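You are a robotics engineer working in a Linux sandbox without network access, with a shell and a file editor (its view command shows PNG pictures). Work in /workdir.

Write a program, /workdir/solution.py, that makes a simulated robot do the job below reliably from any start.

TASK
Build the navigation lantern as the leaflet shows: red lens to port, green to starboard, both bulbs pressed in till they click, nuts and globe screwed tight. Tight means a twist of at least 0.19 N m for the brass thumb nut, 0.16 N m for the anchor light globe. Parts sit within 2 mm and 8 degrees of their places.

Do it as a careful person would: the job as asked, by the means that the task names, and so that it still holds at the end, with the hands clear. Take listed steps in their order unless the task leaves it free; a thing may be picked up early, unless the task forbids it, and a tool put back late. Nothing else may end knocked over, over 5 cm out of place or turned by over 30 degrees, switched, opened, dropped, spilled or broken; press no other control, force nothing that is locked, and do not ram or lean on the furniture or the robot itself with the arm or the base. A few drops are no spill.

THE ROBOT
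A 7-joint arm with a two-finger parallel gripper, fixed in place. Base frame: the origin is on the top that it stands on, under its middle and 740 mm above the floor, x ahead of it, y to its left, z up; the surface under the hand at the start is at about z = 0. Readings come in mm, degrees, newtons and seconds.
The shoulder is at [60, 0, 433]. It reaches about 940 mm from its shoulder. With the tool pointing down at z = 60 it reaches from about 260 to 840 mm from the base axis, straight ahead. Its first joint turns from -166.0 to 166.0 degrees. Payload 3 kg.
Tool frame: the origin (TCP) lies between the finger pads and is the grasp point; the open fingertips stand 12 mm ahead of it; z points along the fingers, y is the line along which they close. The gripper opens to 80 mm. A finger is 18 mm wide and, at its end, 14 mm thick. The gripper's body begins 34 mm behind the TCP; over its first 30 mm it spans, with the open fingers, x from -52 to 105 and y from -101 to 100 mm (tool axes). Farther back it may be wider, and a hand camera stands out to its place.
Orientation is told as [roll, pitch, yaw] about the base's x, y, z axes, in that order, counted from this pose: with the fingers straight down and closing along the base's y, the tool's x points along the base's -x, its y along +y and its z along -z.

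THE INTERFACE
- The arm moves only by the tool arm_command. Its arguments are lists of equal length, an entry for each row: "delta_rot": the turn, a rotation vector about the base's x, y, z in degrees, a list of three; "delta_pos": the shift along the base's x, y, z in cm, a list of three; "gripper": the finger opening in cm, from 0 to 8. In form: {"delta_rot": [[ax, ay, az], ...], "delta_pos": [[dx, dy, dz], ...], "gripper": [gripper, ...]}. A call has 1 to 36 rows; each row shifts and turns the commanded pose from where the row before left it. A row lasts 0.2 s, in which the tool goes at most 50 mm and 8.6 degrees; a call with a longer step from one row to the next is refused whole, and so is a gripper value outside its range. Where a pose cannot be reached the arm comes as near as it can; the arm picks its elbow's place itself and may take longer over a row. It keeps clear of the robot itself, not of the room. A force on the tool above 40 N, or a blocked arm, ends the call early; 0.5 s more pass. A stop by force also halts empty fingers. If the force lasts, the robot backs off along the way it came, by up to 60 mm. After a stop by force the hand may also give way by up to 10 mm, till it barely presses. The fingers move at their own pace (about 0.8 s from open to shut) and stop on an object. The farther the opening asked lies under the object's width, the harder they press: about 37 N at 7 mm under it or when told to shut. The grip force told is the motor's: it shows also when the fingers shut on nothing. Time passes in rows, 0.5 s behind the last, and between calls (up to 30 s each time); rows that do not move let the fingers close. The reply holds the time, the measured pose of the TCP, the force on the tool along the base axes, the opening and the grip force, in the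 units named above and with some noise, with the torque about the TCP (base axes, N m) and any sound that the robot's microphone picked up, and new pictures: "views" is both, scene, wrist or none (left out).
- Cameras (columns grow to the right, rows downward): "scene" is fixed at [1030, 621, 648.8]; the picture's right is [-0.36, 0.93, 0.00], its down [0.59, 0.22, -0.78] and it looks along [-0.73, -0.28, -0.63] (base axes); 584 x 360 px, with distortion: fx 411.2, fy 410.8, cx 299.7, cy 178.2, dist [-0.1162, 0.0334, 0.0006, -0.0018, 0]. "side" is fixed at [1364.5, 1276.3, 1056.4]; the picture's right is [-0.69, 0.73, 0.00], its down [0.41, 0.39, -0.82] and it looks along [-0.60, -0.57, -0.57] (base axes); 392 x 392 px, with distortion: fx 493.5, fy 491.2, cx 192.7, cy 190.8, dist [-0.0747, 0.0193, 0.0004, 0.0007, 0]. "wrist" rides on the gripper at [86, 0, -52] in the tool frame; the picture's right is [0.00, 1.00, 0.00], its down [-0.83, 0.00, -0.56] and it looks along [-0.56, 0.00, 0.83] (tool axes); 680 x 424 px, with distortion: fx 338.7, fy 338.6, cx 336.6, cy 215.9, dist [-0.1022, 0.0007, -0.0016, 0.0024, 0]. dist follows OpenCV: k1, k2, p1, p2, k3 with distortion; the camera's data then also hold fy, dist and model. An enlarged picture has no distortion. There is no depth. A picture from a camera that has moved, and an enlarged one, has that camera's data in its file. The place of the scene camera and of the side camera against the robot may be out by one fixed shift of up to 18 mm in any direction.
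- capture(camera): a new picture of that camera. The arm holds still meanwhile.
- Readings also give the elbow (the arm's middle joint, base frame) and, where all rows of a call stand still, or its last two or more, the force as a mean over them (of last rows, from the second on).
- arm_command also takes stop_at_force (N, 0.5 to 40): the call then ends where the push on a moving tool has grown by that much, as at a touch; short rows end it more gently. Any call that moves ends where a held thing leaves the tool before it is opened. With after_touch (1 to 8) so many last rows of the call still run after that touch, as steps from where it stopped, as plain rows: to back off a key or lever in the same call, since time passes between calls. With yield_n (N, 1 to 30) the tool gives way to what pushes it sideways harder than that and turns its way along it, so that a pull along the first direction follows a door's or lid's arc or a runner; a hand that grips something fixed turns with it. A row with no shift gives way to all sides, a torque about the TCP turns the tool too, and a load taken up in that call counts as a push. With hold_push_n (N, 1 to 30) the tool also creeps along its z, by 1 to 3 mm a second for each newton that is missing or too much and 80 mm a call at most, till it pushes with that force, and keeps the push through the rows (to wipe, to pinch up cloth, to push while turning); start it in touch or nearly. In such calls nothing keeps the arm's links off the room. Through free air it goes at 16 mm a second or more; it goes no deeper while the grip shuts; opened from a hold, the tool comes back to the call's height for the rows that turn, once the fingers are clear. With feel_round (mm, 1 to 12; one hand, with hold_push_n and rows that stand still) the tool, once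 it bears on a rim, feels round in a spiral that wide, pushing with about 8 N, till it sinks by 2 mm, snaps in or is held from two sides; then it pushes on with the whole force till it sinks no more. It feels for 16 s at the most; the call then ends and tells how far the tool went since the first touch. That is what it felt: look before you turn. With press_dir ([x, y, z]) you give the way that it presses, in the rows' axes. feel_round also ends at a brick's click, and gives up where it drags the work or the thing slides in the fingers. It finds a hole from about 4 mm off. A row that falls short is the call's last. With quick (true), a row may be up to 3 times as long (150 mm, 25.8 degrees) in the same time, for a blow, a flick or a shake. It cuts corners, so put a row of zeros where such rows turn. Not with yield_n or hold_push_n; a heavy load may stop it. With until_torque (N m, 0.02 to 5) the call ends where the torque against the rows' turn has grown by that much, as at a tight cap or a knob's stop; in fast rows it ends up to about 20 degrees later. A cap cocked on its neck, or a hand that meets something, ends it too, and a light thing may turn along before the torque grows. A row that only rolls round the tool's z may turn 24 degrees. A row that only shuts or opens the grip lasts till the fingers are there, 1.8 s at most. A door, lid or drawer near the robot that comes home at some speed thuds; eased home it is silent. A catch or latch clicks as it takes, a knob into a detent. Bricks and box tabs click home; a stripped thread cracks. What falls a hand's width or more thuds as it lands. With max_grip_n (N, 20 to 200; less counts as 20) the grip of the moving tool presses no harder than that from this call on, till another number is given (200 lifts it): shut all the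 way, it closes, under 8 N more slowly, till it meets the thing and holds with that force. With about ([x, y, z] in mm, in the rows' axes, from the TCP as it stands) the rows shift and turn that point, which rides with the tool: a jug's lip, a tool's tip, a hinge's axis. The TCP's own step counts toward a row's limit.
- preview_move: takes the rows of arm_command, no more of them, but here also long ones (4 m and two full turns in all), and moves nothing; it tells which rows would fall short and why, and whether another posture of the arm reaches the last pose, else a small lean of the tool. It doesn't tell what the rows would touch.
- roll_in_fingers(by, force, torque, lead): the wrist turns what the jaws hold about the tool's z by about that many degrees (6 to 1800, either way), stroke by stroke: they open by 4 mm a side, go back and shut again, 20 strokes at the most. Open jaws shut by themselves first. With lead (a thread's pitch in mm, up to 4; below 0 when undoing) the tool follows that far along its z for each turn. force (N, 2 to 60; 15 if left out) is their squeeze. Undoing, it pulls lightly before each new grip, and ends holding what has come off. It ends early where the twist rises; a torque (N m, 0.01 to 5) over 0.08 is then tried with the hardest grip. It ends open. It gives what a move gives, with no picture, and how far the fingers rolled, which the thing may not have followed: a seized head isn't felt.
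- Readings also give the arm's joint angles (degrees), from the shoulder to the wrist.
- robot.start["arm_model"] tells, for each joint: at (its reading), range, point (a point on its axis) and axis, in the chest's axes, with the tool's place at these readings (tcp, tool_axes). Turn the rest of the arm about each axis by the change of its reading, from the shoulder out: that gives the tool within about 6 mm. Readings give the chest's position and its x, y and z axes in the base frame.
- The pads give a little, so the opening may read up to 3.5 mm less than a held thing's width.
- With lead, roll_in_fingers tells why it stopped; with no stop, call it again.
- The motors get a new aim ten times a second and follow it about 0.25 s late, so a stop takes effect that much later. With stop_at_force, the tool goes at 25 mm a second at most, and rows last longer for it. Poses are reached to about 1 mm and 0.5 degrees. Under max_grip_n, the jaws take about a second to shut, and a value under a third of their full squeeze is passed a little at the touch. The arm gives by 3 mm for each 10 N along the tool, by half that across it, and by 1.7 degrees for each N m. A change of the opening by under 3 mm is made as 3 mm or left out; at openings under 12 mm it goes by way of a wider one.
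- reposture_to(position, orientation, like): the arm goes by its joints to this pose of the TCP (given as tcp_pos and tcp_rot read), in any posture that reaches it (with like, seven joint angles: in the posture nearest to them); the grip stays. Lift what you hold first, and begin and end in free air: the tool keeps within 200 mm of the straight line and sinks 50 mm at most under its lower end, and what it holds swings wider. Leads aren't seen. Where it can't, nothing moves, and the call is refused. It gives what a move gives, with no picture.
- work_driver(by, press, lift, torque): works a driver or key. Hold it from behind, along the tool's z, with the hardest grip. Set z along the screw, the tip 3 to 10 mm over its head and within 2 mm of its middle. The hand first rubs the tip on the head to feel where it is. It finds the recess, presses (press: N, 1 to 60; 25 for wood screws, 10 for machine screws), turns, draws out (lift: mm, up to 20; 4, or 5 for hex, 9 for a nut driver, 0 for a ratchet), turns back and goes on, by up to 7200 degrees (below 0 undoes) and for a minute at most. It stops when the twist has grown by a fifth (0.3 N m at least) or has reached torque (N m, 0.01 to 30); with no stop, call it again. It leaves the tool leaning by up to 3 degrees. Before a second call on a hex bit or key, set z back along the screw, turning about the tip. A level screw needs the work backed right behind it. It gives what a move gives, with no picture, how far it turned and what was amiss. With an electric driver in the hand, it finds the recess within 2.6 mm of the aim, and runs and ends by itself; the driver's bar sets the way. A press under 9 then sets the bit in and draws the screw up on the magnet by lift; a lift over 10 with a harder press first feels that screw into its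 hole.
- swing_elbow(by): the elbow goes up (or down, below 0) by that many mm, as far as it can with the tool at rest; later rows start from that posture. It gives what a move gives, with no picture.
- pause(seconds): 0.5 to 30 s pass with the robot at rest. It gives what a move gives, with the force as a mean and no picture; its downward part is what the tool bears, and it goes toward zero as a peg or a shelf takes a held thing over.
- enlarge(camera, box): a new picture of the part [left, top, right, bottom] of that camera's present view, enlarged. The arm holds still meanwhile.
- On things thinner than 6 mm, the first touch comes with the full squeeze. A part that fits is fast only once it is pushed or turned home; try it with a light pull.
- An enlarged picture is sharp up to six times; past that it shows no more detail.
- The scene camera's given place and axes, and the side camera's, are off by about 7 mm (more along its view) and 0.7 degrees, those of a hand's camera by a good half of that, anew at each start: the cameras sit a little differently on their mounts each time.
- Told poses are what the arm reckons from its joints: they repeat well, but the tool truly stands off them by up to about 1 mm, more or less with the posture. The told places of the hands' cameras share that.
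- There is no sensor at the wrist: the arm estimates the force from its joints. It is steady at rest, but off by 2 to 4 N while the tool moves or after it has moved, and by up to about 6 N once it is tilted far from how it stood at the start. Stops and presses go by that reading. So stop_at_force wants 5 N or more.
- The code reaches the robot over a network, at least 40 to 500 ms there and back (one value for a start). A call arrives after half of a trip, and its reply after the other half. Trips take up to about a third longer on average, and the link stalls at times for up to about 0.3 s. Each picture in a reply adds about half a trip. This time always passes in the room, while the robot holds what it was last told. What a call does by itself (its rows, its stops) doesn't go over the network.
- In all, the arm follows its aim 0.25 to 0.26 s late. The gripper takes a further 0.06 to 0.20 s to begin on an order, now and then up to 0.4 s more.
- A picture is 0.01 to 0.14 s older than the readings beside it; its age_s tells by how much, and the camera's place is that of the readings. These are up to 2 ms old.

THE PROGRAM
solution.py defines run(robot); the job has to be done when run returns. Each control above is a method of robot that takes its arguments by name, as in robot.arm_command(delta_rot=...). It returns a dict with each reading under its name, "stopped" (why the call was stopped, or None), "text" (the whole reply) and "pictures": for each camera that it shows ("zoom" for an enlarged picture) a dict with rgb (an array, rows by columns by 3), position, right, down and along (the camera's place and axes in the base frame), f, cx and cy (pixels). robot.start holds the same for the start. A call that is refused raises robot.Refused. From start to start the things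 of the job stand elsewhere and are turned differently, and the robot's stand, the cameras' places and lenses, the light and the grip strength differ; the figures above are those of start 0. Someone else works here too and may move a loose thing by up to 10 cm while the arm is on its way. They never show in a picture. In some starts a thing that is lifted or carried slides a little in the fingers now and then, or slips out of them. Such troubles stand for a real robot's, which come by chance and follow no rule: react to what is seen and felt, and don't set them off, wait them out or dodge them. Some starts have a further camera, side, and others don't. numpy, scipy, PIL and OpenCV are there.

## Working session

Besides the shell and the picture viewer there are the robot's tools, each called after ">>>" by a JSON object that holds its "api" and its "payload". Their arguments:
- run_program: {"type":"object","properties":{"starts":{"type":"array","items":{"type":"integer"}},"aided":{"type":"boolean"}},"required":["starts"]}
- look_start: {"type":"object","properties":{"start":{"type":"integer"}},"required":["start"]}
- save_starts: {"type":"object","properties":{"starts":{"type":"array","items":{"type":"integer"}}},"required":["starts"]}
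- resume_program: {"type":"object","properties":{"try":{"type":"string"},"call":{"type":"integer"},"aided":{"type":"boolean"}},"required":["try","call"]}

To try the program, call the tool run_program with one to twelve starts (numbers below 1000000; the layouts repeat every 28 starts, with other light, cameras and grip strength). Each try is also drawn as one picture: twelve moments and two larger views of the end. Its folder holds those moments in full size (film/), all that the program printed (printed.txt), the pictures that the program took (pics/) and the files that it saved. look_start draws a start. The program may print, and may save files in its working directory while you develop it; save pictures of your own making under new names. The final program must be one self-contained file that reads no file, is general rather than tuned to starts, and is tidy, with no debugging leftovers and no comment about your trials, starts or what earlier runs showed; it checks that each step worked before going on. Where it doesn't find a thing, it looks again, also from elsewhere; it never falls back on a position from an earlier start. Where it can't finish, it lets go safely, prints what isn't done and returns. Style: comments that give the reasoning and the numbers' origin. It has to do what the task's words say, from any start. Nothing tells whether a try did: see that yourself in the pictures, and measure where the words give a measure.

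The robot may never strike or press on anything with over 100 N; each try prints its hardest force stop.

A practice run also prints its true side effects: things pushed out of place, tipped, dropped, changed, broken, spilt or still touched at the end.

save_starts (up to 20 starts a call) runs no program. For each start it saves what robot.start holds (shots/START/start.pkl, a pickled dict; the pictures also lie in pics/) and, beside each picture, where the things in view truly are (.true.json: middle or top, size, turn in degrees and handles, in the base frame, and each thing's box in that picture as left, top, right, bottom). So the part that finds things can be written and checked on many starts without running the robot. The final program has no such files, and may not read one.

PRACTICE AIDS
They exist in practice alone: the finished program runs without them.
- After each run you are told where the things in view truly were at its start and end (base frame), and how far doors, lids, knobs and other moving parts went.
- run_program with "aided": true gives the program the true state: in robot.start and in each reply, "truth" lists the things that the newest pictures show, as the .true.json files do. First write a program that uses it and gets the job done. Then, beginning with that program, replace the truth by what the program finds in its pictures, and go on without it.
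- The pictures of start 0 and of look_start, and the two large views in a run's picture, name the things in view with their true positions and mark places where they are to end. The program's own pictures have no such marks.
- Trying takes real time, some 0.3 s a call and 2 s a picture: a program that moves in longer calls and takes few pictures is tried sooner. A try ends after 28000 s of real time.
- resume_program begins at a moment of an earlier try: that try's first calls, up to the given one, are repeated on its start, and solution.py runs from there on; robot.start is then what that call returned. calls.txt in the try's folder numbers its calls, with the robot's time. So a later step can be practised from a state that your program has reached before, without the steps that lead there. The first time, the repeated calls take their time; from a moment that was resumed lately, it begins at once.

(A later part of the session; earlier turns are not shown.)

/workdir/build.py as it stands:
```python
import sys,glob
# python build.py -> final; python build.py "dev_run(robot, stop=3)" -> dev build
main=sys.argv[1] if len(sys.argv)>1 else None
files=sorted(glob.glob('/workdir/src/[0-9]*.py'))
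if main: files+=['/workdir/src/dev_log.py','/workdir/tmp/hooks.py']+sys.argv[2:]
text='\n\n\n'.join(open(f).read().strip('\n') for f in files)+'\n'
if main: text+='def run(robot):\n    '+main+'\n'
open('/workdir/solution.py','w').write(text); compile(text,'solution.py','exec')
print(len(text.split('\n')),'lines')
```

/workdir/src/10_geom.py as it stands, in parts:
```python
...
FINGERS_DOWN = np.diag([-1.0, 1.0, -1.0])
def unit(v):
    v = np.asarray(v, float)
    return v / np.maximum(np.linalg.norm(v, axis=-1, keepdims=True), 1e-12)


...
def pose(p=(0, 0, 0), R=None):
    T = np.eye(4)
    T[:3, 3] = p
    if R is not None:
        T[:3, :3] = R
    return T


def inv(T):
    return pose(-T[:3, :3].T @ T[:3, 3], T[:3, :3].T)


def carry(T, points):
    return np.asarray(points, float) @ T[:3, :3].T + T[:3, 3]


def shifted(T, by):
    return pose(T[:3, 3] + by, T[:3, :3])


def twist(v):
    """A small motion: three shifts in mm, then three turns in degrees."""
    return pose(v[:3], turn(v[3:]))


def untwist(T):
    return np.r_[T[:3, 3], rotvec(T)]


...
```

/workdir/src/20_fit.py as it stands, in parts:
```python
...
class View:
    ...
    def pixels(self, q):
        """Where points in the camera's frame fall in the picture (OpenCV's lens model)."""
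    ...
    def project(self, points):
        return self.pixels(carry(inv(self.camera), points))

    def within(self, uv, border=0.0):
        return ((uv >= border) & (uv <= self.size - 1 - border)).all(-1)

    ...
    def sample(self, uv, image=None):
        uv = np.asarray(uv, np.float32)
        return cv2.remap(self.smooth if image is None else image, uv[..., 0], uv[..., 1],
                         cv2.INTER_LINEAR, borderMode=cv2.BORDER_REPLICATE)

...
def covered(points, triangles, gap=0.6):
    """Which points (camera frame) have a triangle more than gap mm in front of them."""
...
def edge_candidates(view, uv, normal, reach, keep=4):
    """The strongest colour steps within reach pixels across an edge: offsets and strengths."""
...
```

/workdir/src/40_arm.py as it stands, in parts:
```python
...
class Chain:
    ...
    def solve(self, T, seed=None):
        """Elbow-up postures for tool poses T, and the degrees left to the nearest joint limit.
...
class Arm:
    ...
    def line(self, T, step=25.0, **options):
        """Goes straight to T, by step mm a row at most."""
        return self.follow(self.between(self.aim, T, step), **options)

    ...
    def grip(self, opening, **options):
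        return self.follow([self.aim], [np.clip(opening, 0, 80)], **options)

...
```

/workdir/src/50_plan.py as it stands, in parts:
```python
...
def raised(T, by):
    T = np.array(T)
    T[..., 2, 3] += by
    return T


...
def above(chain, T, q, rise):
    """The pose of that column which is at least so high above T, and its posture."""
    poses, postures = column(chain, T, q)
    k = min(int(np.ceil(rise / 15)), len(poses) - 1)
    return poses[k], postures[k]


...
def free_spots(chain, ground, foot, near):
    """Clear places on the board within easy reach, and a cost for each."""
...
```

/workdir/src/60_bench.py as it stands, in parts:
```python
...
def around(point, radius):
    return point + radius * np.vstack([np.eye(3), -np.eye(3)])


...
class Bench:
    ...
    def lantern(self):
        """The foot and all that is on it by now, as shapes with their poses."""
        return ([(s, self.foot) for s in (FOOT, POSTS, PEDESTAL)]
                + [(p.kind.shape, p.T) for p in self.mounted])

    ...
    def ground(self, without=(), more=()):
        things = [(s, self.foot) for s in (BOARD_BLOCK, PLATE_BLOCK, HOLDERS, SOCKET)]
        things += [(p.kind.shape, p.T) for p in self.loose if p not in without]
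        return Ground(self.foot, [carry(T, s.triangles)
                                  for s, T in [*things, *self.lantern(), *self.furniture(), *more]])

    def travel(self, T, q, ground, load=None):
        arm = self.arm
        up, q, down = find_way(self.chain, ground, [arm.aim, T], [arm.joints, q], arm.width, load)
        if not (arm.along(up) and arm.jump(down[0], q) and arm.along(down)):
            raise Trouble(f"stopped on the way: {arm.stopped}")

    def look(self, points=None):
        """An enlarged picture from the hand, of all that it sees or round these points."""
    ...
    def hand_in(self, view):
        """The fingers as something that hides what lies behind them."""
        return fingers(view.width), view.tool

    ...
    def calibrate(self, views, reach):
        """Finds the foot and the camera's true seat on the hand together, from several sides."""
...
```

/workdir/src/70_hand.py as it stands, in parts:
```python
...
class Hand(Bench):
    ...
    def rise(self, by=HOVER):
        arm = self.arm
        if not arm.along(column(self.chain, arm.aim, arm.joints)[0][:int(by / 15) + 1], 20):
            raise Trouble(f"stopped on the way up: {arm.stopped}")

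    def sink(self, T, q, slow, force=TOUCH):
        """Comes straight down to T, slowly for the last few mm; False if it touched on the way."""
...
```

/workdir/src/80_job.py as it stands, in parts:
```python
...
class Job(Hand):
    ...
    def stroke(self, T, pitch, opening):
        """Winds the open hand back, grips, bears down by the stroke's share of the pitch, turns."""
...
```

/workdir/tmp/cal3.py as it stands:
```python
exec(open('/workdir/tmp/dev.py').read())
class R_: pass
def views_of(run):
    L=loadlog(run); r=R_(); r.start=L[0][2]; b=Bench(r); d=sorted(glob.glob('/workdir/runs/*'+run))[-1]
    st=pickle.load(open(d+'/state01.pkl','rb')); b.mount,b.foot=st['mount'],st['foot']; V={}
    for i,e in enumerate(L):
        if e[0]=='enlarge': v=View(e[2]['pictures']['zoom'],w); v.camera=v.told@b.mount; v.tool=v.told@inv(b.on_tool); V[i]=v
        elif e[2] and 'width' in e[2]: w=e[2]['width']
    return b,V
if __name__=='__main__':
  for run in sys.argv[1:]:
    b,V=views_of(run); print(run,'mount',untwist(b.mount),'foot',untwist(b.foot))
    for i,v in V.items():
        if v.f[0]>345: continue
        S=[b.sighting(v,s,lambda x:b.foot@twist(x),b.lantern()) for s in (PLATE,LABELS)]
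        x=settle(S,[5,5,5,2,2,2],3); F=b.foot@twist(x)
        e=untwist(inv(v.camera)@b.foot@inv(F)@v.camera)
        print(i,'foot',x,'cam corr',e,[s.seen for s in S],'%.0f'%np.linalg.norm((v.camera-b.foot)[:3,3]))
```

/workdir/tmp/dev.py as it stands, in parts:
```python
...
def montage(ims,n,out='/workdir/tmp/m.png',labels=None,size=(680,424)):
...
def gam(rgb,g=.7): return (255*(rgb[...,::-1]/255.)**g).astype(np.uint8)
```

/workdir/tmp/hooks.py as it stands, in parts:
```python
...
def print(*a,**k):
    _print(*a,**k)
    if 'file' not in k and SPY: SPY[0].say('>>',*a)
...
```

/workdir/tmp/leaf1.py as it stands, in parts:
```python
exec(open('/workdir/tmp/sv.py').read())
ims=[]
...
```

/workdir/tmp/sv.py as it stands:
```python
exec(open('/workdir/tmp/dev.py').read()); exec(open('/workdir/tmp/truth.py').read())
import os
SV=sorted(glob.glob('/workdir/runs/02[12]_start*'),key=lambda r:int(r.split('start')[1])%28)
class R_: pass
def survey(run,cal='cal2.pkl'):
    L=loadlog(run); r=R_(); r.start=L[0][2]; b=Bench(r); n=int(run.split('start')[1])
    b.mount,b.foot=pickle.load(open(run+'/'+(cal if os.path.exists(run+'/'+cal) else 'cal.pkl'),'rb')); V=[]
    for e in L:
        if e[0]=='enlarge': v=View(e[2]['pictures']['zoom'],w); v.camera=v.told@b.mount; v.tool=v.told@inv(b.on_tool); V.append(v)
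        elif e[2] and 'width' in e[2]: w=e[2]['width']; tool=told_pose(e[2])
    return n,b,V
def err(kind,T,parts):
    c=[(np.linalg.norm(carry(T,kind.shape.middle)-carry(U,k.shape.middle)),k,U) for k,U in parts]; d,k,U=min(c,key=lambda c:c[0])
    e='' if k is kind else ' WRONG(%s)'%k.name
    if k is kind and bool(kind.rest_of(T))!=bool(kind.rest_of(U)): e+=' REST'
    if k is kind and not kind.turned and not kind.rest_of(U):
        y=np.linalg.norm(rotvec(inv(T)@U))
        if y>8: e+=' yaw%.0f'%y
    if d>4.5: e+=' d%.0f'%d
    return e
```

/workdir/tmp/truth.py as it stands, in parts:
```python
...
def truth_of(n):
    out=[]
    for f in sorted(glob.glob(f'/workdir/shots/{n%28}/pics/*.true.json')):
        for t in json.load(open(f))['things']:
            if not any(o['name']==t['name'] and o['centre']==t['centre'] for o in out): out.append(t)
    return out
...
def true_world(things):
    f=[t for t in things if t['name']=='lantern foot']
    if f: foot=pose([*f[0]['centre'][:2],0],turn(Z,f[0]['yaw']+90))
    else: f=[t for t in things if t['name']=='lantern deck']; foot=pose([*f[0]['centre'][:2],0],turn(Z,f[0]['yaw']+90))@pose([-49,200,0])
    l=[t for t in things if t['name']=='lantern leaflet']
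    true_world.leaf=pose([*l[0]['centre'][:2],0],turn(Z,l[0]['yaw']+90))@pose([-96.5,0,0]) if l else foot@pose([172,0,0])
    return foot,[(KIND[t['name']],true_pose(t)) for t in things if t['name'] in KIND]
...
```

View /workdir/tmp/m.png

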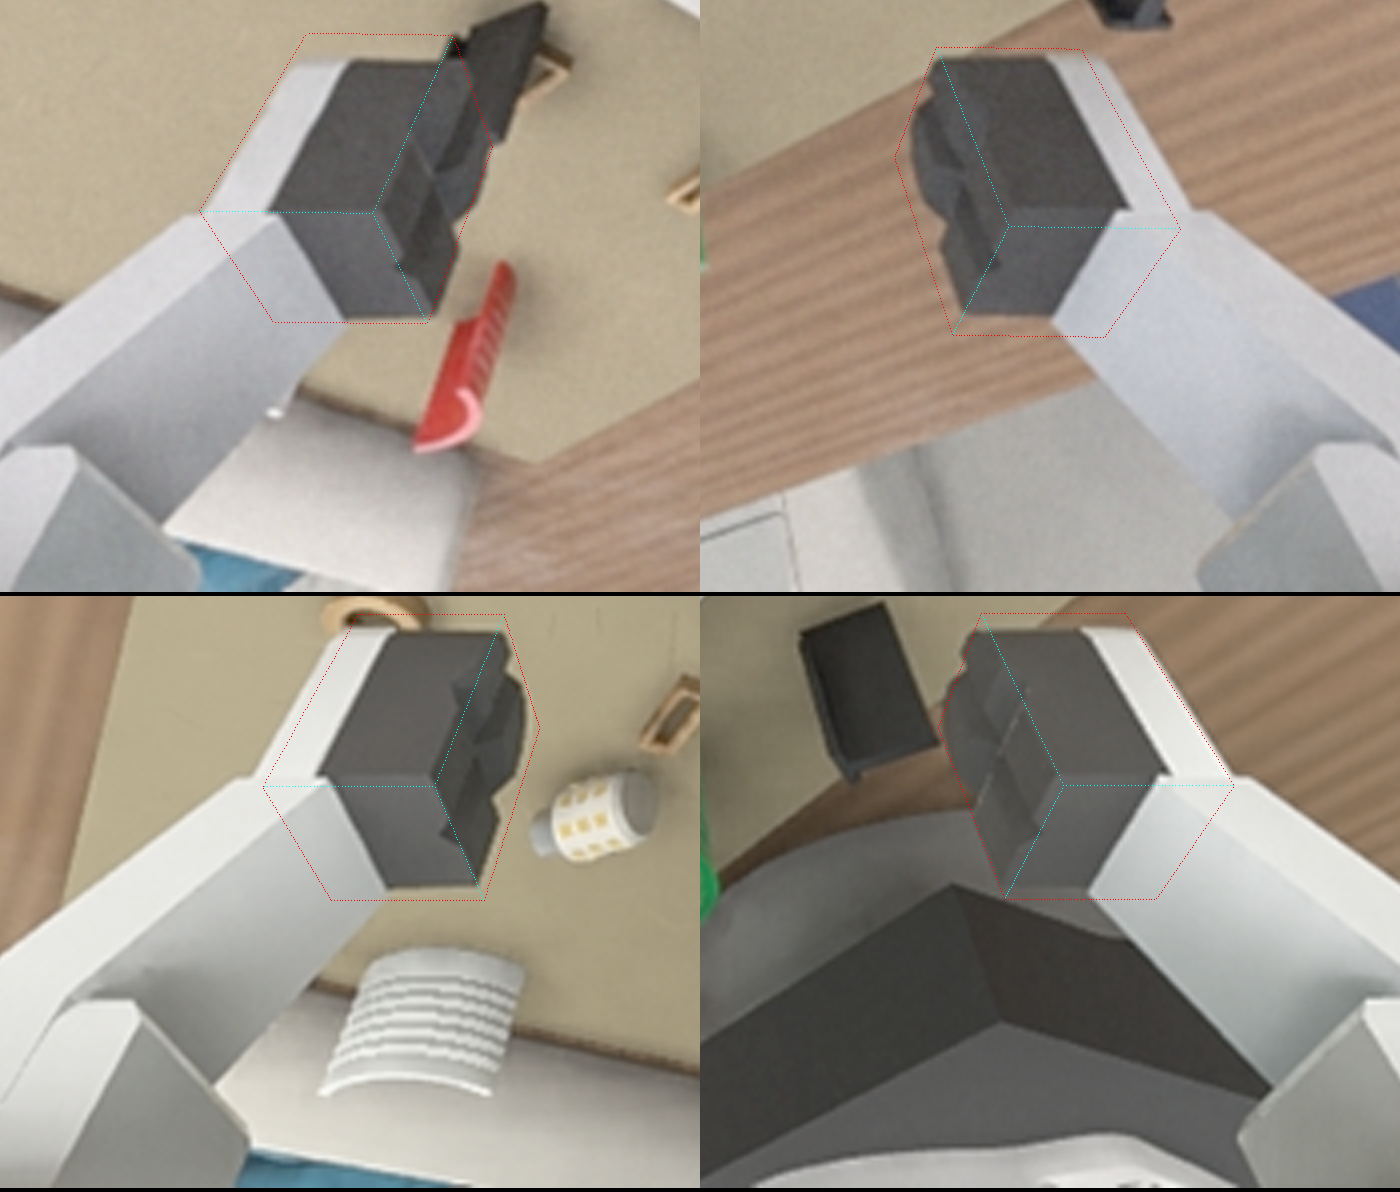

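```bash
cd /workdir && cat > tmp/cal6.py <<'EOF'
exec(open('/workdir/tmp/sv.py').read())
from scipy.optimize import least_squares
def pad_edges(p):
    yo,z0,z1,xa,xb=p; E=[]
    for s in (1,-1):
        E+=[((xa,s*yo,z0+1),(xa,s*yo,z1-1)),((xb+1,s*yo,z0),(xa-1,s*yo,z0)),((xa,s*44,z1),(xa,s*(yo-1),z1)),((xb,s*44,z0),(xb,s*(yo-3),z0))]
    E=np.array(E,float); t=np.linspace(0,1,8)[None,:,None]
    return (E[:,:1]*(1-t)+E[:,1:]*t).reshape(-1,3),np.repeat(E[:,1]-E[:,0],8,0)
out=[]
for run in SV:
    n,b,V=survey(run); F,parts=true_world(truth_of(n)); V=V[:5]
    b.calibrate(V,4); p=np.array([50,-4.5,10.5,9,-9.])
    for reach in (10,5,3):
        obs=[]
        for v in V:
            P,D=pad_edges(p); uv=v.project(carry(v.tool,P)); nn=unit(v.project(carry(v.tool,P+.01*D))-uv)[:,::-1]*(-1,1)
            o,s=edge_candidates(v,uv,nn,reach,1); obs.append((v,uv+o*nn,nn,s[:,0]>25))
        def res(q):
            P,_=pad_edges(q); return np.concatenate([((v.project(carry(v.tool,P))-uv)*nn).sum(1)[k] for v,uv,nn,k in obs]+[(q[3:]-[9,-9])*30])
        r=least_squares(res,p,loss='soft_l1',f_scale=.5); p=r.x
    out.append(p); print(n,p,'rms %.2f'%np.median(abs(r.fun)),'mount',untwist(b.mount),'foot err',untwist(inv(F)@b.foot))
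print(np.mean(out,0),np.std(out,0))
EOF
python tmp/cal6.py
```

```text
28 [48.87 -4.87  9.08  9.81 -9.01] rms 0.19 mount [ 6.13  2.17 -4.28  0.29 -0.23  0.48] foot err [-0.27 -0.56 -0.81  0.01 -0.11  0.02]
30 [49.56 -5.57  8.6   9.27 -9.61] rms 0.38 mount [ 3.98  3.24 -2.7  -0.37 -0.27 -0.36] foot err [ 0.03  0.66  0.43 -0.02  0.09 -0.12]
31 [49.21 -4.13 10.6   9.02 -9.01] rms 0.63 mount [-1.01 -1.13  3.66 -0.45  0.39  0.26] foot err [ 0.29  0.95 -1.12 -0.   -0.09 -0.25]
33 [49.77 -5.63  9.4   8.99 -9.  ] rms 0.35 mount [ 3.97 -1.77  2.38 -0.22 -0.08  0.21] foot err [-0.33 -0.11 -1.11 -0.15  0.11  0.11]
7 [48.11 -5.5   8.35  9.47 -9.01] rms 0.24 mount [-3.2  -1.19 -1.7  -0.38  0.07  0.23] foot err [ 1.31  1.36 -0.59  0.14  0.   -0.02]
9 [48.31 -5.12  9.18  9.   -9.  ] rms 0.83 mount [-0.39 -0.89 -1.96  0.43  0.12 -0.57] foot err [-0.24 -0.04 -1.23 -0.21 -0.17  0.61]
41 [49.05 -4.99 10.15  9.03 -9.  ] rms 0.81 mount [-5.67  4.52 -1.75 -0.35  0.85 -2.07] foot err [ 0.02  1.25 -0.67 -0.23  0.01  1.55]
42 [48.08 -7.14  7.2   9.   -9.  ] rms 1.08 mount [2.44 2.51 5.47 0.14 0.44 0.05] foot err [-0.67  0.14 -0.15 -0.09  0.03  0.33]
43 [48.62 -5.17  8.91  9.53 -9.02] rms 0.33 mount [ -0.08  -1.88 -11.06  -0.58   0.33   0.18] foot err [-0.14  0.19 -0.98 -0.05 -0.05  0.11]
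16 [48.58 -5.58  8.6   9.37 -9.01] rms 0.29 mount [-5.65 -0.95 -4.83 -0.07  0.65  0.01] foot err [-0.55  0.95 -0.63 -0.09  0.09  0.06]
46 [49.39 -3.48 11.03  9.34 -9.02] rms 0.43 mount [ 0.54  2.05 11.85 -0.06 -0.15  0.02] foot err [-0.23 -0.34 -1.7   0.05  0.07 -0.35]
47 [49.62 -3.78 10.59  9.92 -9.03] rms 0.45 mount [ 1.09  3.03 -2.53 -0.34 -0.3   0.16] foot err [ 0.39 -1.28 -0.92  0.02 -0.06 -0.22]
49 [49.14 -4.36 10.34  9.03 -9.01] rms 0.28 mount [-1.73  0.37  0.29  0.06  0.52 -0.19] foot err [ 0.22  0.06 -1.01 -0.19  0.09 -0.14]
26 [48.3  -5.65  8.26  9.47 -9.01] rms 0.26 mount [-2.37  4.34 -0.77  0.05  0.67 -0.09] foot err [ 1.05  0.25 -0.76 -0.16 -0.02 -0.06]
[48.9  -5.07  9.31  9.3  -9.06] [0.56 0.9  1.06 0.3  0.15]
```

```bash
cd /workdir && cat > tmp/x1.py <<'EOF'
def exp(b):
    arm=b.arm; g=b.ground(); spots,c=free_spots(b.chain,g,b.foot,b.foot[:3,3]); p=spots[0]
    for w in (80,40,10):
        T=pose([p[0],p[1],21],FINGERS_DOWN); q=b.chain.solve(T)[0][0]
        b.travel(*above(b.chain,T,q,60),g); arm.grip(w)
        b.sink(raised(T,-8),q,14,5); print(w,arm.tool[:3,3],arm.force,bool(arm.stopped))
        for k in range(4): arm.line(raised(arm.aim,-1)); print('   ',arm.tool[2,3],arm.force)
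        b.look(around(arm.tool[:3,3],45)); b.rise()
    arm.grip(34); T=arm.aim
    for _ in range(2): t=arm.reply['time']; print(b.stroke(T,1,34),arm.joints,arm.reply['time']-t,untwist(inv(T)@arm.tool))
EOF
python build.py "dev_run(robot, stop=0, resume='/workdir/runs/023_start0/state01.pkl', then=exp)" tmp/x1.py
```

```text
2107 lines
```

>>> {"api": "resume_program", "payload": {"try": "023_start0", "call": 15}}

```text
start 0: the program ran to its end; ended at 114 s after 36 calls; force stops 0; side effects: none; picture: runs/024_start0/film.png
truly, at the start (base frame, mm): light screen middle [323.0, 419.0, 32.0], turned 44.0 degrees; light screen middle [545.0, 281.0, 32.0], turned -17.0 degrees; red side lens middle [690.0, 367.0, 32.0], turned 104.0 degrees; white stern lens middle [700.0, 300.0, 32.0], turned -71.0 degrees; green side lens middle [501.0, 441.0, 32.0], turned -69.0 degrees; lantern deck middle [195.0, 231.0, 18.0], turned 180.0 degrees; large lantern bulb middle [426.0, 162.0, 21.0], turned 0.0 degrees; small lantern bulb middle [236.0, 324.0, 18.0], turned -94.0 degrees; brass thumb nut middle [166.0, 343.0, 17.0], turned 10.0 degrees; brass thumb nut middle [261.0, 379.0, 17.0], turned -147.0 degrees; brass thumb nut middle [92.0, 408.0, 17.0], turned 131.0 degrees; anchor light globe middle [13.0, 364.0, 37.0], turned -106.0 degrees; lantern foot middle [395.0, 280.0, 58.0], turned 180.0 degrees; lantern kit board middle [395.0, 305.0, 9.0], turned 180.0 degrees
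truly, at the end (base frame, mm): light screen middle [323.0, 419.0, 32.0], turned 44.0 degrees; light screen middle [545.0, 281.0, 32.0], turned -17.0 degrees; red side lens middle [690.0, 367.0, 32.0], turned 104.0 degrees; white stern lens middle [700.0, 300.0, 32.0], turned -71.0 degrees; green side lens middle [501.0, 441.0, 32.0], turned -69.0 degrees; lantern deck middle [195.0, 231.0, 18.0], turned 180.0 degrees; large lantern bulb middle [426.0, 160.0, 21.0], turned -89.0 degrees; small lantern bulb middle [234.0, 324.0, 18.0], turned 176.0 degrees; brass thumb nut middle [166.0, 343.0, 17.0], turned 10.0 degrees; brass thumb nut middle [261.0, 379.0, 17.0], turned -147.0 degrees; brass thumb nut middle [92.0, 408.0, 17.0], turned 131.0 degrees; anchor light globe middle [13.0, 364.0, 37.0], turned -106.0 degrees; lantern foot middle [395.0, 280.0, 58.0], turned 180.0 degrees; lantern leaflet middle [410.0, 17.0, 133.0], turned -179.0 degrees; lantern kit board middle [395.0, 305.0, 9.0], turned 180.0 degrees; teal crew t-shirt middle [956.0, 328.0, 34.0], its own corners (two of the hem, then the upper outer ends) [[845.0, 362.0, 11.0], [951.0, 270.0, 6.0], [964.0, 285.0, 18.0], [917.0, 402.0, 5.0]], the middle of its top edge [1019.0, 299.0, 9.0], 19% lying open
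reached 1 t37 real 0 calls 15
80 [636.2 234.2  21.5] [ 0.5  2.1 -1.3] True
    21.4 [-0.1  2.   0.9]
    21.4 [-1.2  1.7  3.3]
    21.5 [-1.8  1.5  6.3]
    21.5 [-0.8  1.3  6.8]
40 [636.2 234.5  21.4] [ 1.2 -0.1 -1.6] True
    21.4 [ 0.5 -0.3  0.7]
    21.3 [-0.2 -0.6  3. ]
    21.3 [-1.3 -0.5  5.5]
    21.3 [-0.3 -0.4  6.7]
10 [636.4 234.6  21.4] [-0.9  0.9  1. ] True
    21.4 [1.5 1.6 2.5]
    21.3 [-0.8  0.8  5.9]
    21.3 [-1.7  0.4  8.2]
    21.3 [-3.1 -0.2 10.7]
True [ 35.5  48.2 -12.8 105.4  21.   28.9  81.3] 8.400000000000006 [ 0.1  -0.6   1.1   0.07  0.49 73.  ]
True [ 37.9  48.6 -15.2 105.3  24.4  29.5  92.7] 8.799999999999997 [ 0.1  -0.5   0.6   0.09  0.4  86.4 ]
```

```bash
cd /workdir && cat > tmp/cal7.py <<'EOF'
exec(open('/workdir/tmp/sv.py').read())
from scipy.optimize import least_squares
from scipy.sparse import lil_matrix
names='px0 px1 py pz lx0 lx1 ly0 ly1 lz yo z0 z1 bias sr sz'.split()
G0=np.array([-85,85,100,21,-61,-41,54.5,96.5,0,49,-5,9.5,0,11.5,58.])
def seg(E,n):
    E=np.array(E,float); t=np.linspace(.08,.92,n)[None,:,None]
    return (E[:,:1]*(1-t)+E[:,1:]*t).reshape(-1,3),np.repeat(E[:,1]-E[:,0],n,0)
def rect(x0,x1,y0,y1,z):
    c=[(x0,y0,z),(x1,y0,z),(x1,y1,z),(x0,y1,z)]; return [(c[i-1],c[i]) for i in range(4)]
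def model(g):
    px0,px1,py,pz,lx0,lx1,ly0,ly1,lz,yo,z0,z1,bias,sr,sz=g
    A=seg(rect(px0,px1,-py,py,pz),16); B=seg(rect(lx0,lx1,ly0,ly1,pz+lz)+rect(lx0,lx1,-ly1,-ly0,pz+lz),4); E=[]
    a=np.radians(np.arange(0,360,15)); C=np.c_[sr*np.cos(a),sr*np.sin(a),sz+0*a],np.c_[-np.sin(a),np.cos(a),0*a]
    for s in (1,-1): E+=[((9,s*yo,z0),(9,s*yo,z1)),((-9,s*yo,z0),(9,s*yo,z0)),((9,s*44,z1),(9,s*(yo-1),z1)),((-9,s*44,z0),(-9,s*(yo-3),z0))]
    return [np.vstack(v) for v in zip(A,B,C)],seg(E,5)
runs=[]
for run in SV:
    n,b,V=survey(run); F,_=true_world(truth_of(n)); V=V[:5]; b.calibrate(V,4); runs.append((n,b,V,F))
K=10+15; x=np.r_[G0,np.concatenate([np.r_[untwist(b.mount),untwist(inv(F)@b.foot)[[0,1,2,5]],np.zeros(15)] for n,b,V,F in runs])]; NG=len(G0)
def proj(r,j,x,M,d=0):
    n,b,V,F=runs[r]; u=x[NG+K*r:NG+K*r+K]; v=V[j]; back=inv(v.told@twist(u[:6])); f=shifted(F@twist(np.r_[u[6:9],0,0,u[9]]),u[10+3*j:13+3*j])
    (P,D),(Q,E)=M; return v.pixels(np.vstack([carry(back@f,P+d*D),carry(back@v.tool,Q+d*E)]))
for reach in (8,4,3):
    obs={}; M=model(x[:NG]); nP=len(M[0][0])
    for r,(n,b,V,F) in enumerate(runs):
        for j,v in enumerate(V):
            uv=proj(r,j,x,M); nn=unit(proj(r,j,x,M,.01)-uv)[:,::-1]*(-1,1); o,s=edge_candidates(v,uv[:nP],nn[:nP],3,1); o2,s2=edge_candidates(v,uv[nP:],nn[nP:],reach,1); o=np.r_[o,o2]; s=np.r_[s,s2]
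            q=carry(inv(v.camera)@b.foot,M[0][0]); ok=np.ones(len(uv),bool)
            for sh,T in b.lantern()+[b.hand_in(v)]: ok[:nP]&=~covered(q,carry(inv(v.camera)@T,sh.triangles))
            eye=carry(inv(b.foot),v.camera[:3,3]); P,D=M[0]; outw=np.cross(D,Z); ok[:64]&=((eye-P[:64])*outw[:64]).sum(1)<0; ok[96:120]&=((eye-P[96:])*outw[96:]).sum(1)<0
            at=uv+o*nn; sign=np.sign(v.sample((at+1.5*nn)[None]).sum(-1)-v.sample((at-1.5*nn)[None]).sum(-1))[0]
            obs[r,j]=at,nn,ok&(s[:,0]>20)&v.within(uv,6),sign
    def res_run(r,x,M):
        u=x[NG+K*r:NG+K*r+K]
        return np.concatenate([(((proj(r,j,x,M)-obs[r,j][0])*obs[r,j][1]).sum(1)-x[12]*obs[r,j][3])[obs[r,j][2]]/.4 for j in range(5)]+[u/np.r_[5,5,5,.5,.5,.5,.6,.6,.5,.1,[.35]*15]])
    def res(x): M=model(x[:NG]); return np.concatenate([res_run(r,x,M) for r in range(len(runs))])
    S=lil_matrix((len(res(x)),len(x))); a=0
    for r in range(len(runs)): m=len(res_run(r,x,M)); S[a:a+m,:NG]=1; S[a:a+m,NG+K*r:NG+K*r+K]=1; a+=m
    for it in range(4):
        r0=res(x); from scipy.optimize._numdiff import approx_derivative
        J=approx_derivative(res,x,method='2-point',abs_step=1e-3,sparsity=S).toarray(); w=1/np.sqrt(1+r0**2/2); H=(J*w[:,None]**2).T@J
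        x=x-np.linalg.solve(H+1e-6*np.eye(len(x)),J.T@(w**2*r0))
    print(' '.join('%s %.2f(%.2f)'%t for t in zip(names,x[:NG],np.sqrt(np.diag(np.linalg.inv(H)))[:NG])),'med',np.median(abs(r0))*.4)
for r,(n,b,V,F) in enumerate(runs): u=x[NG+K*r:NG+K*r+K]; print(n,u[:6],u[6:10],'views',np.abs(u[10:]).max().round(2))
pickle.dump((x,NG,K),open('/workdir/tmp/cal7.pkl','wb'))
EOF
time python tmp/cal7.py
```

```text
px0 -82.08(0.09) px1 82.22(0.09) py 96.71(0.10) pz 17.09(0.37) lx0 -59.79(0.06) lx1 -39.31(0.05) ly0 52.03(0.06) ly1 93.60(0.08) lz 1.20(0.05) yo 45.89(0.05) z0 -0.04(0.30) z1 13.37(0.29) bias 0.64(0.02) sr 10.79(0.03) sz 52.96(0.37) med 0.1276714035444168
px0 -80.87(0.10) px1 81.01(0.10) py 95.33(0.11) pz 18.39(0.40) lx0 -59.17(0.06) lx1 -38.65(0.06) ly0 51.21(0.07) ly1 92.54(0.10) lz 1.25(0.05) yo 45.23(0.05) z0 0.34(0.31) z1 13.57(0.31) bias 0.80(0.02) sr 10.52(0.03) sz 53.71(0.39) med 0.11509946428325919
px0 -80.30(0.10) px1 80.47(0.10) py 94.71(0.11) pz 19.57(0.40) lx0 -58.96(0.06) lx1 -38.30(0.06) ly0 50.80(0.07) ly1 92.14(0.10) lz 1.35(0.05) yo 45.05(0.05) z0 -0.10(0.32) z1 13.07(0.31) bias 0.93(0.02) sr 10.34(0.03) sz 54.75(0.39) med 0.12352455116244498
28 [ 5.73  3.12  7.51  0.23 -0.23  0.52] [-0.32 -0.58 -0.08 -0.  ] views 7.62
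30 [ 3.33  4.06 10.18 -0.22 -0.25 -0.52] [-0.49  1.72 -0.31  0.06] views 5.97
31 [-1.45  0.53 14.08 -0.38  0.36 -0.03] [0.42 1.16 0.73 0.05] views 8.44
33 [ 2.5  -0.67 14.2  -0.24 -0.02  0.31] [-0.05  0.34 -0.33  0.03] views 6.92
7 [-3.04 -1.08  8.83 -0.34  0.03  0.16] [1.42 1.47 0.4  0.06] views 7.24
9 [-0.05 -0.83  8.84  0.14 -0.17 -0.09] [-0.15  0.09  0.2   0.03] views 8.86
41 [-3.57  5.75  9.71  0.1   0.12 -0.91] [ 0.47  0.46 -0.86  0.22] views 7.66
42 [ 1.64  1.21 16.62 -0.    0.48  0.36] [-0.49 -0.34  0.14  0.05] views 9.36
43 [-0.08 -0.76  0.75 -0.46  0.23  0.27] [-0.17  0.79 -0.67  0.02] views 7.87
16 [-5.47 -0.48  6.77 -0.08  0.59 -0.1 ] [-0.48  0.62 -0.21  0.16] views 7.39
46 [ 0.22  3.83 21.73 -0.16 -0.06 -0.33] [ 0.71 -1.02  1.13 -0.  ] views 7.8
47 [ 0.75  5.76  9.26  0.01 -0.33 -0.04] [ 2.11 -1.57 -0.15 -0.01] views 3.19
49 [-1.97  1.86 11.23  0.09  0.45 -0.24] [-0.03  0.3   0.34 -0.11] views 7.92
26 [-2.39  3.97 10.22 -0.08  0.65 -0.19] [0.84 0.45 0.09 0.03] views 8.5
real	0m9.473s
user	0m16.008s
sys	0m0.416s
```

```bash
cd /workdir && python - <<'EOF'
p='/workdir/tmp/cal7.py'; s=open(p).read()
s=s.replace("S[a:a+m,NG+K*r:NG+K*r+K]=1; a+=m","S[a:a+m,NG+K*r:NG+K*r+K]=1; a+=m; isp[a-K:a]=True").replace("len(x))); a=0","len(x))); a=0; isp=np.zeros(S.shape[0],bool)").replace("w=1/np.sqrt(1+r0**2/2);","w=np.where(isp,1,.5/np.sqrt(1+r0**2/2));")
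open(p,'w').write(s)
EOF
time python tmp/cal7.py
```

```text
px0 -82.81(0.13) px1 82.92(0.13) py 97.52(0.14) pz 19.81(0.28) lx0 -60.16(0.08) lx1 -39.67(0.10) ly0 52.48(0.10) ly1 94.21(0.12) lz 1.28(0.09) yo 47.13(0.09) z0 -3.11(0.26) z1 10.83(0.25) bias 0.57(0.04) sr 10.93(0.06) sz 56.08(0.29) med 0.168237680812369
px0 -82.42(0.13) px1 82.51(0.13) py 97.06(0.14) pz 19.80(0.28) lx0 -60.00(0.08) lx1 -39.41(0.10) ly0 52.15(0.10) ly1 93.88(0.12) lz 1.46(0.09) yo 46.79(0.09) z0 -2.75(0.26) z1 11.09(0.25) bias 0.67(0.04) sr 10.80(0.06) sz 56.02(0.29) med 0.17624016900996442
px0 -82.39(0.13) px1 82.48(0.13) py 97.02(0.14) pz 19.80(0.28) lx0 -59.98(0.08) lx1 -39.39(0.10) ly0 52.13(0.10) ly1 93.86(0.12) lz 1.45(0.09) yo 46.76(0.09) z0 -2.72(0.26) z1 11.11(0.25) bias 0.67(0.04) sr 10.80(0.06) sz 56.01(0.29) med 0.1806040988366494
28 [ 5.89  3.5   1.91  0.51 -0.2   0.47] [-0.18 -0.64 -0.01  0.04] views 0.49
30 [ 3.44  4.3   4.69 -0.06 -0.21 -0.57] [-0.3   0.94 -0.28  0.1 ] views 0.68
31 [-1.78  0.84  8.85 -0.14  0.52 -0.02] [0.34 1.   0.46 0.06] views 0.5
33 [ 2.31 -0.44  8.92 -0.01  0.15  0.29] [-0.04 -0.02 -0.52  0.06] views 0.81
7 [-3.19 -1.18  3.68 -0.38  0.07  0.19] [1.23 1.18 0.51 0.04] views 0.41
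9 [-0.4  -0.45  3.3   0.48  0.03 -0.13] [ 0.03 -0.12  0.19  0.09] views 0.47
41 [-4.34  5.81  4.58  0.05  0.45 -0.95] [ 0.56  0.83 -0.52  0.26] views 0.7
42 [ 1.71  1.29 11.67  0.03  0.51  0.42] [-0.53 -0.05  0.03  0.01] views 0.75
43 [-0.31 -0.83 -4.87 -0.41  0.34  0.25] [ 0.05  0.39 -0.39  0.06] views 0.28
16 [-5.7  -0.42  1.42  0.02  0.66 -0.05] [-0.4   0.98 -0.17  0.11] views 0.28
46 [ 0.24  4.45 16.67  0.26 -0.06 -0.29] [-0.43 -0.29  0.56 -0.02] views 0.64
47 [ 0.64  6.02  3.77  0.18 -0.24 -0.07] [ 0.8  -1.34 -0.29  0.03] views 0.71
49 [-2.26  2.2   5.89  0.33  0.58 -0.25] [ 0.29  0.14  0.27 -0.06] views 0.6
26 [-2.46  4.24  4.98  0.03  0.67 -0.16] [1.01 0.24 0.16 0.02] views 0.33
real	0m10.105s
user	0m17.319s
sys	0m0.323s
```

```bash
cd /workdir && python - <<'EOF'
exec(open('/workdir/tmp/dev.py').read()); exec(open('/workdir/tmp/truth.py').read())
for t in truth_of(0): print({k:v for k,v in t.items() if k not in('box',)})
print(open('/workdir/start0/pics/000_wrist.json').read()[:700])
EOF
```

```text
{'name': 'light screen', 'centre': [323.0, 419.0, 32.0], 'size': [27.0, 16.0, 46.0], 'yaw': 44.0, 'tilt': 0, 'foot_top_z': [9.0, 55.0]}
{'name': 'light screen', 'centre': [545.0, 281.0, 32.0], 'size': [27.0, 16.0, 46.0], 'yaw': -17.0, 'tilt': 0, 'foot_top_z': [9.0, 55.0]}
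{'name': 'red side lens', 'centre': [690.0, 367.0, 32.0], 'size': [15.0, 58.0, 45.0], 'yaw': 104.0, 'tilt': 0, 'foot_top_z': [9.0, 54.0]}
{'name': 'white stern lens', 'centre': [700.0, 300.0, 32.0], 'size': [21.0, 68.0, 45.0], 'yaw': -71.0, 'tilt': 0, 'foot_top_z': [9.0, 54.0]}
{'name': 'green side lens', 'centre': [501.0, 441.0, 32.0], 'size': [15.0, 58.0, 45.0], 'yaw': -69.0, 'tilt': 0, 'foot_top_z': [9.0, 54.0]}
{'name': 'lantern deck', 'centre': [195.0, 231.0, 18.0], 'size': [120.0, 113.0, 18.0], 'yaw': 180.0, 'tilt': 0, 'foot_top_z': [9.0, 27.0]}
{'name': 'large lantern bulb', 'centre': [426.0, 162.0, 21.0], 'size': [24.0, 24.0, 40.0], 'yaw': 0.0, 'tilt': 90, 'foot_top_z': [9.0, 33.0]}
{'name': 'small lantern bulb', 'centre': [236.0, 324.0, 18.0], 'size': [18.0, 18.0, 38.0], 'yaw': -94.0, 'tilt': 90, 'foot_top_z': [9.0, 27.0]}
{'name': 'brass thumb nut', 'centre': [166.0, 343.0, 17.0], 'size': [25.0, 25.0, 15.0], 'yaw': 10.0, 'tilt': 0, 'foot_top_z': [9.0, 24.0]}
{'name': 'brass thumb nut', 'centre': [261.0, 379.0, 17.0], 'size': [25.0, 25.0, 15.0], 'yaw': -147.0, 'tilt': 0, 'foot_top_z': [9.0, 24.0]}
{'name': 'brass thumb nut', 'centre': [92.0, 408.0, 17.0], 'size': [25.0, 25.0, 15.0], 'yaw': 131.0, 'tilt': 0, 'foot_top_z': [9.0, 24.0]}
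{'name': 'anchor light globe', 'centre': [13.0, 364.0, 37.0], 'size': [54.0, 54.0, 56.0], 'yaw': -106.0, 'tilt': 0, 'foot_top_z': [9.0, 65.0]}
{'name': 'lantern foot', 'centre': [395.0, 280.0, 58.0], 'size': [200.0, 170.0, 98.0], 'yaw': 180.0, 'tilt': 0, 'foot_top_z': [9.0, 107.0]}
{'name': 'lantern kit board', 'centre': [395.0, 305.0, 9.0], 'size': [840.0, 330.0, 17.0], 'yaw': 180.0, 'tilt': 0, 'foot_top_z': [0.0, 17.0]}
{"position": [117.2, 444.2, 326.4], "right": [0.0028, 1.0, -0.0017], "down": [0.8266, -0.0013, 0.5629], "along": [0.5629, -0.003, -0.8266], "f": 338.7, "cx": 336.6, "cy": 215.9, "fy": 338.6, "dist": [-0.1022, 0.0007, -0.0016, 0.0024, 0], "model": "radial", "age_s": 0.021}
```

```bash
cd /workdir && python - <<'EOF'
exec(open('/workdir/tmp/cal3.py').read().split("if __name__")[0])
b,V=views_of('023_start0'); ims=[]
for i in (17,82,84,101): ims.append(gam(V[i].rgb,1))
montage(ims,2,size=(950,592))
EOF
```

```text
(no output)
```

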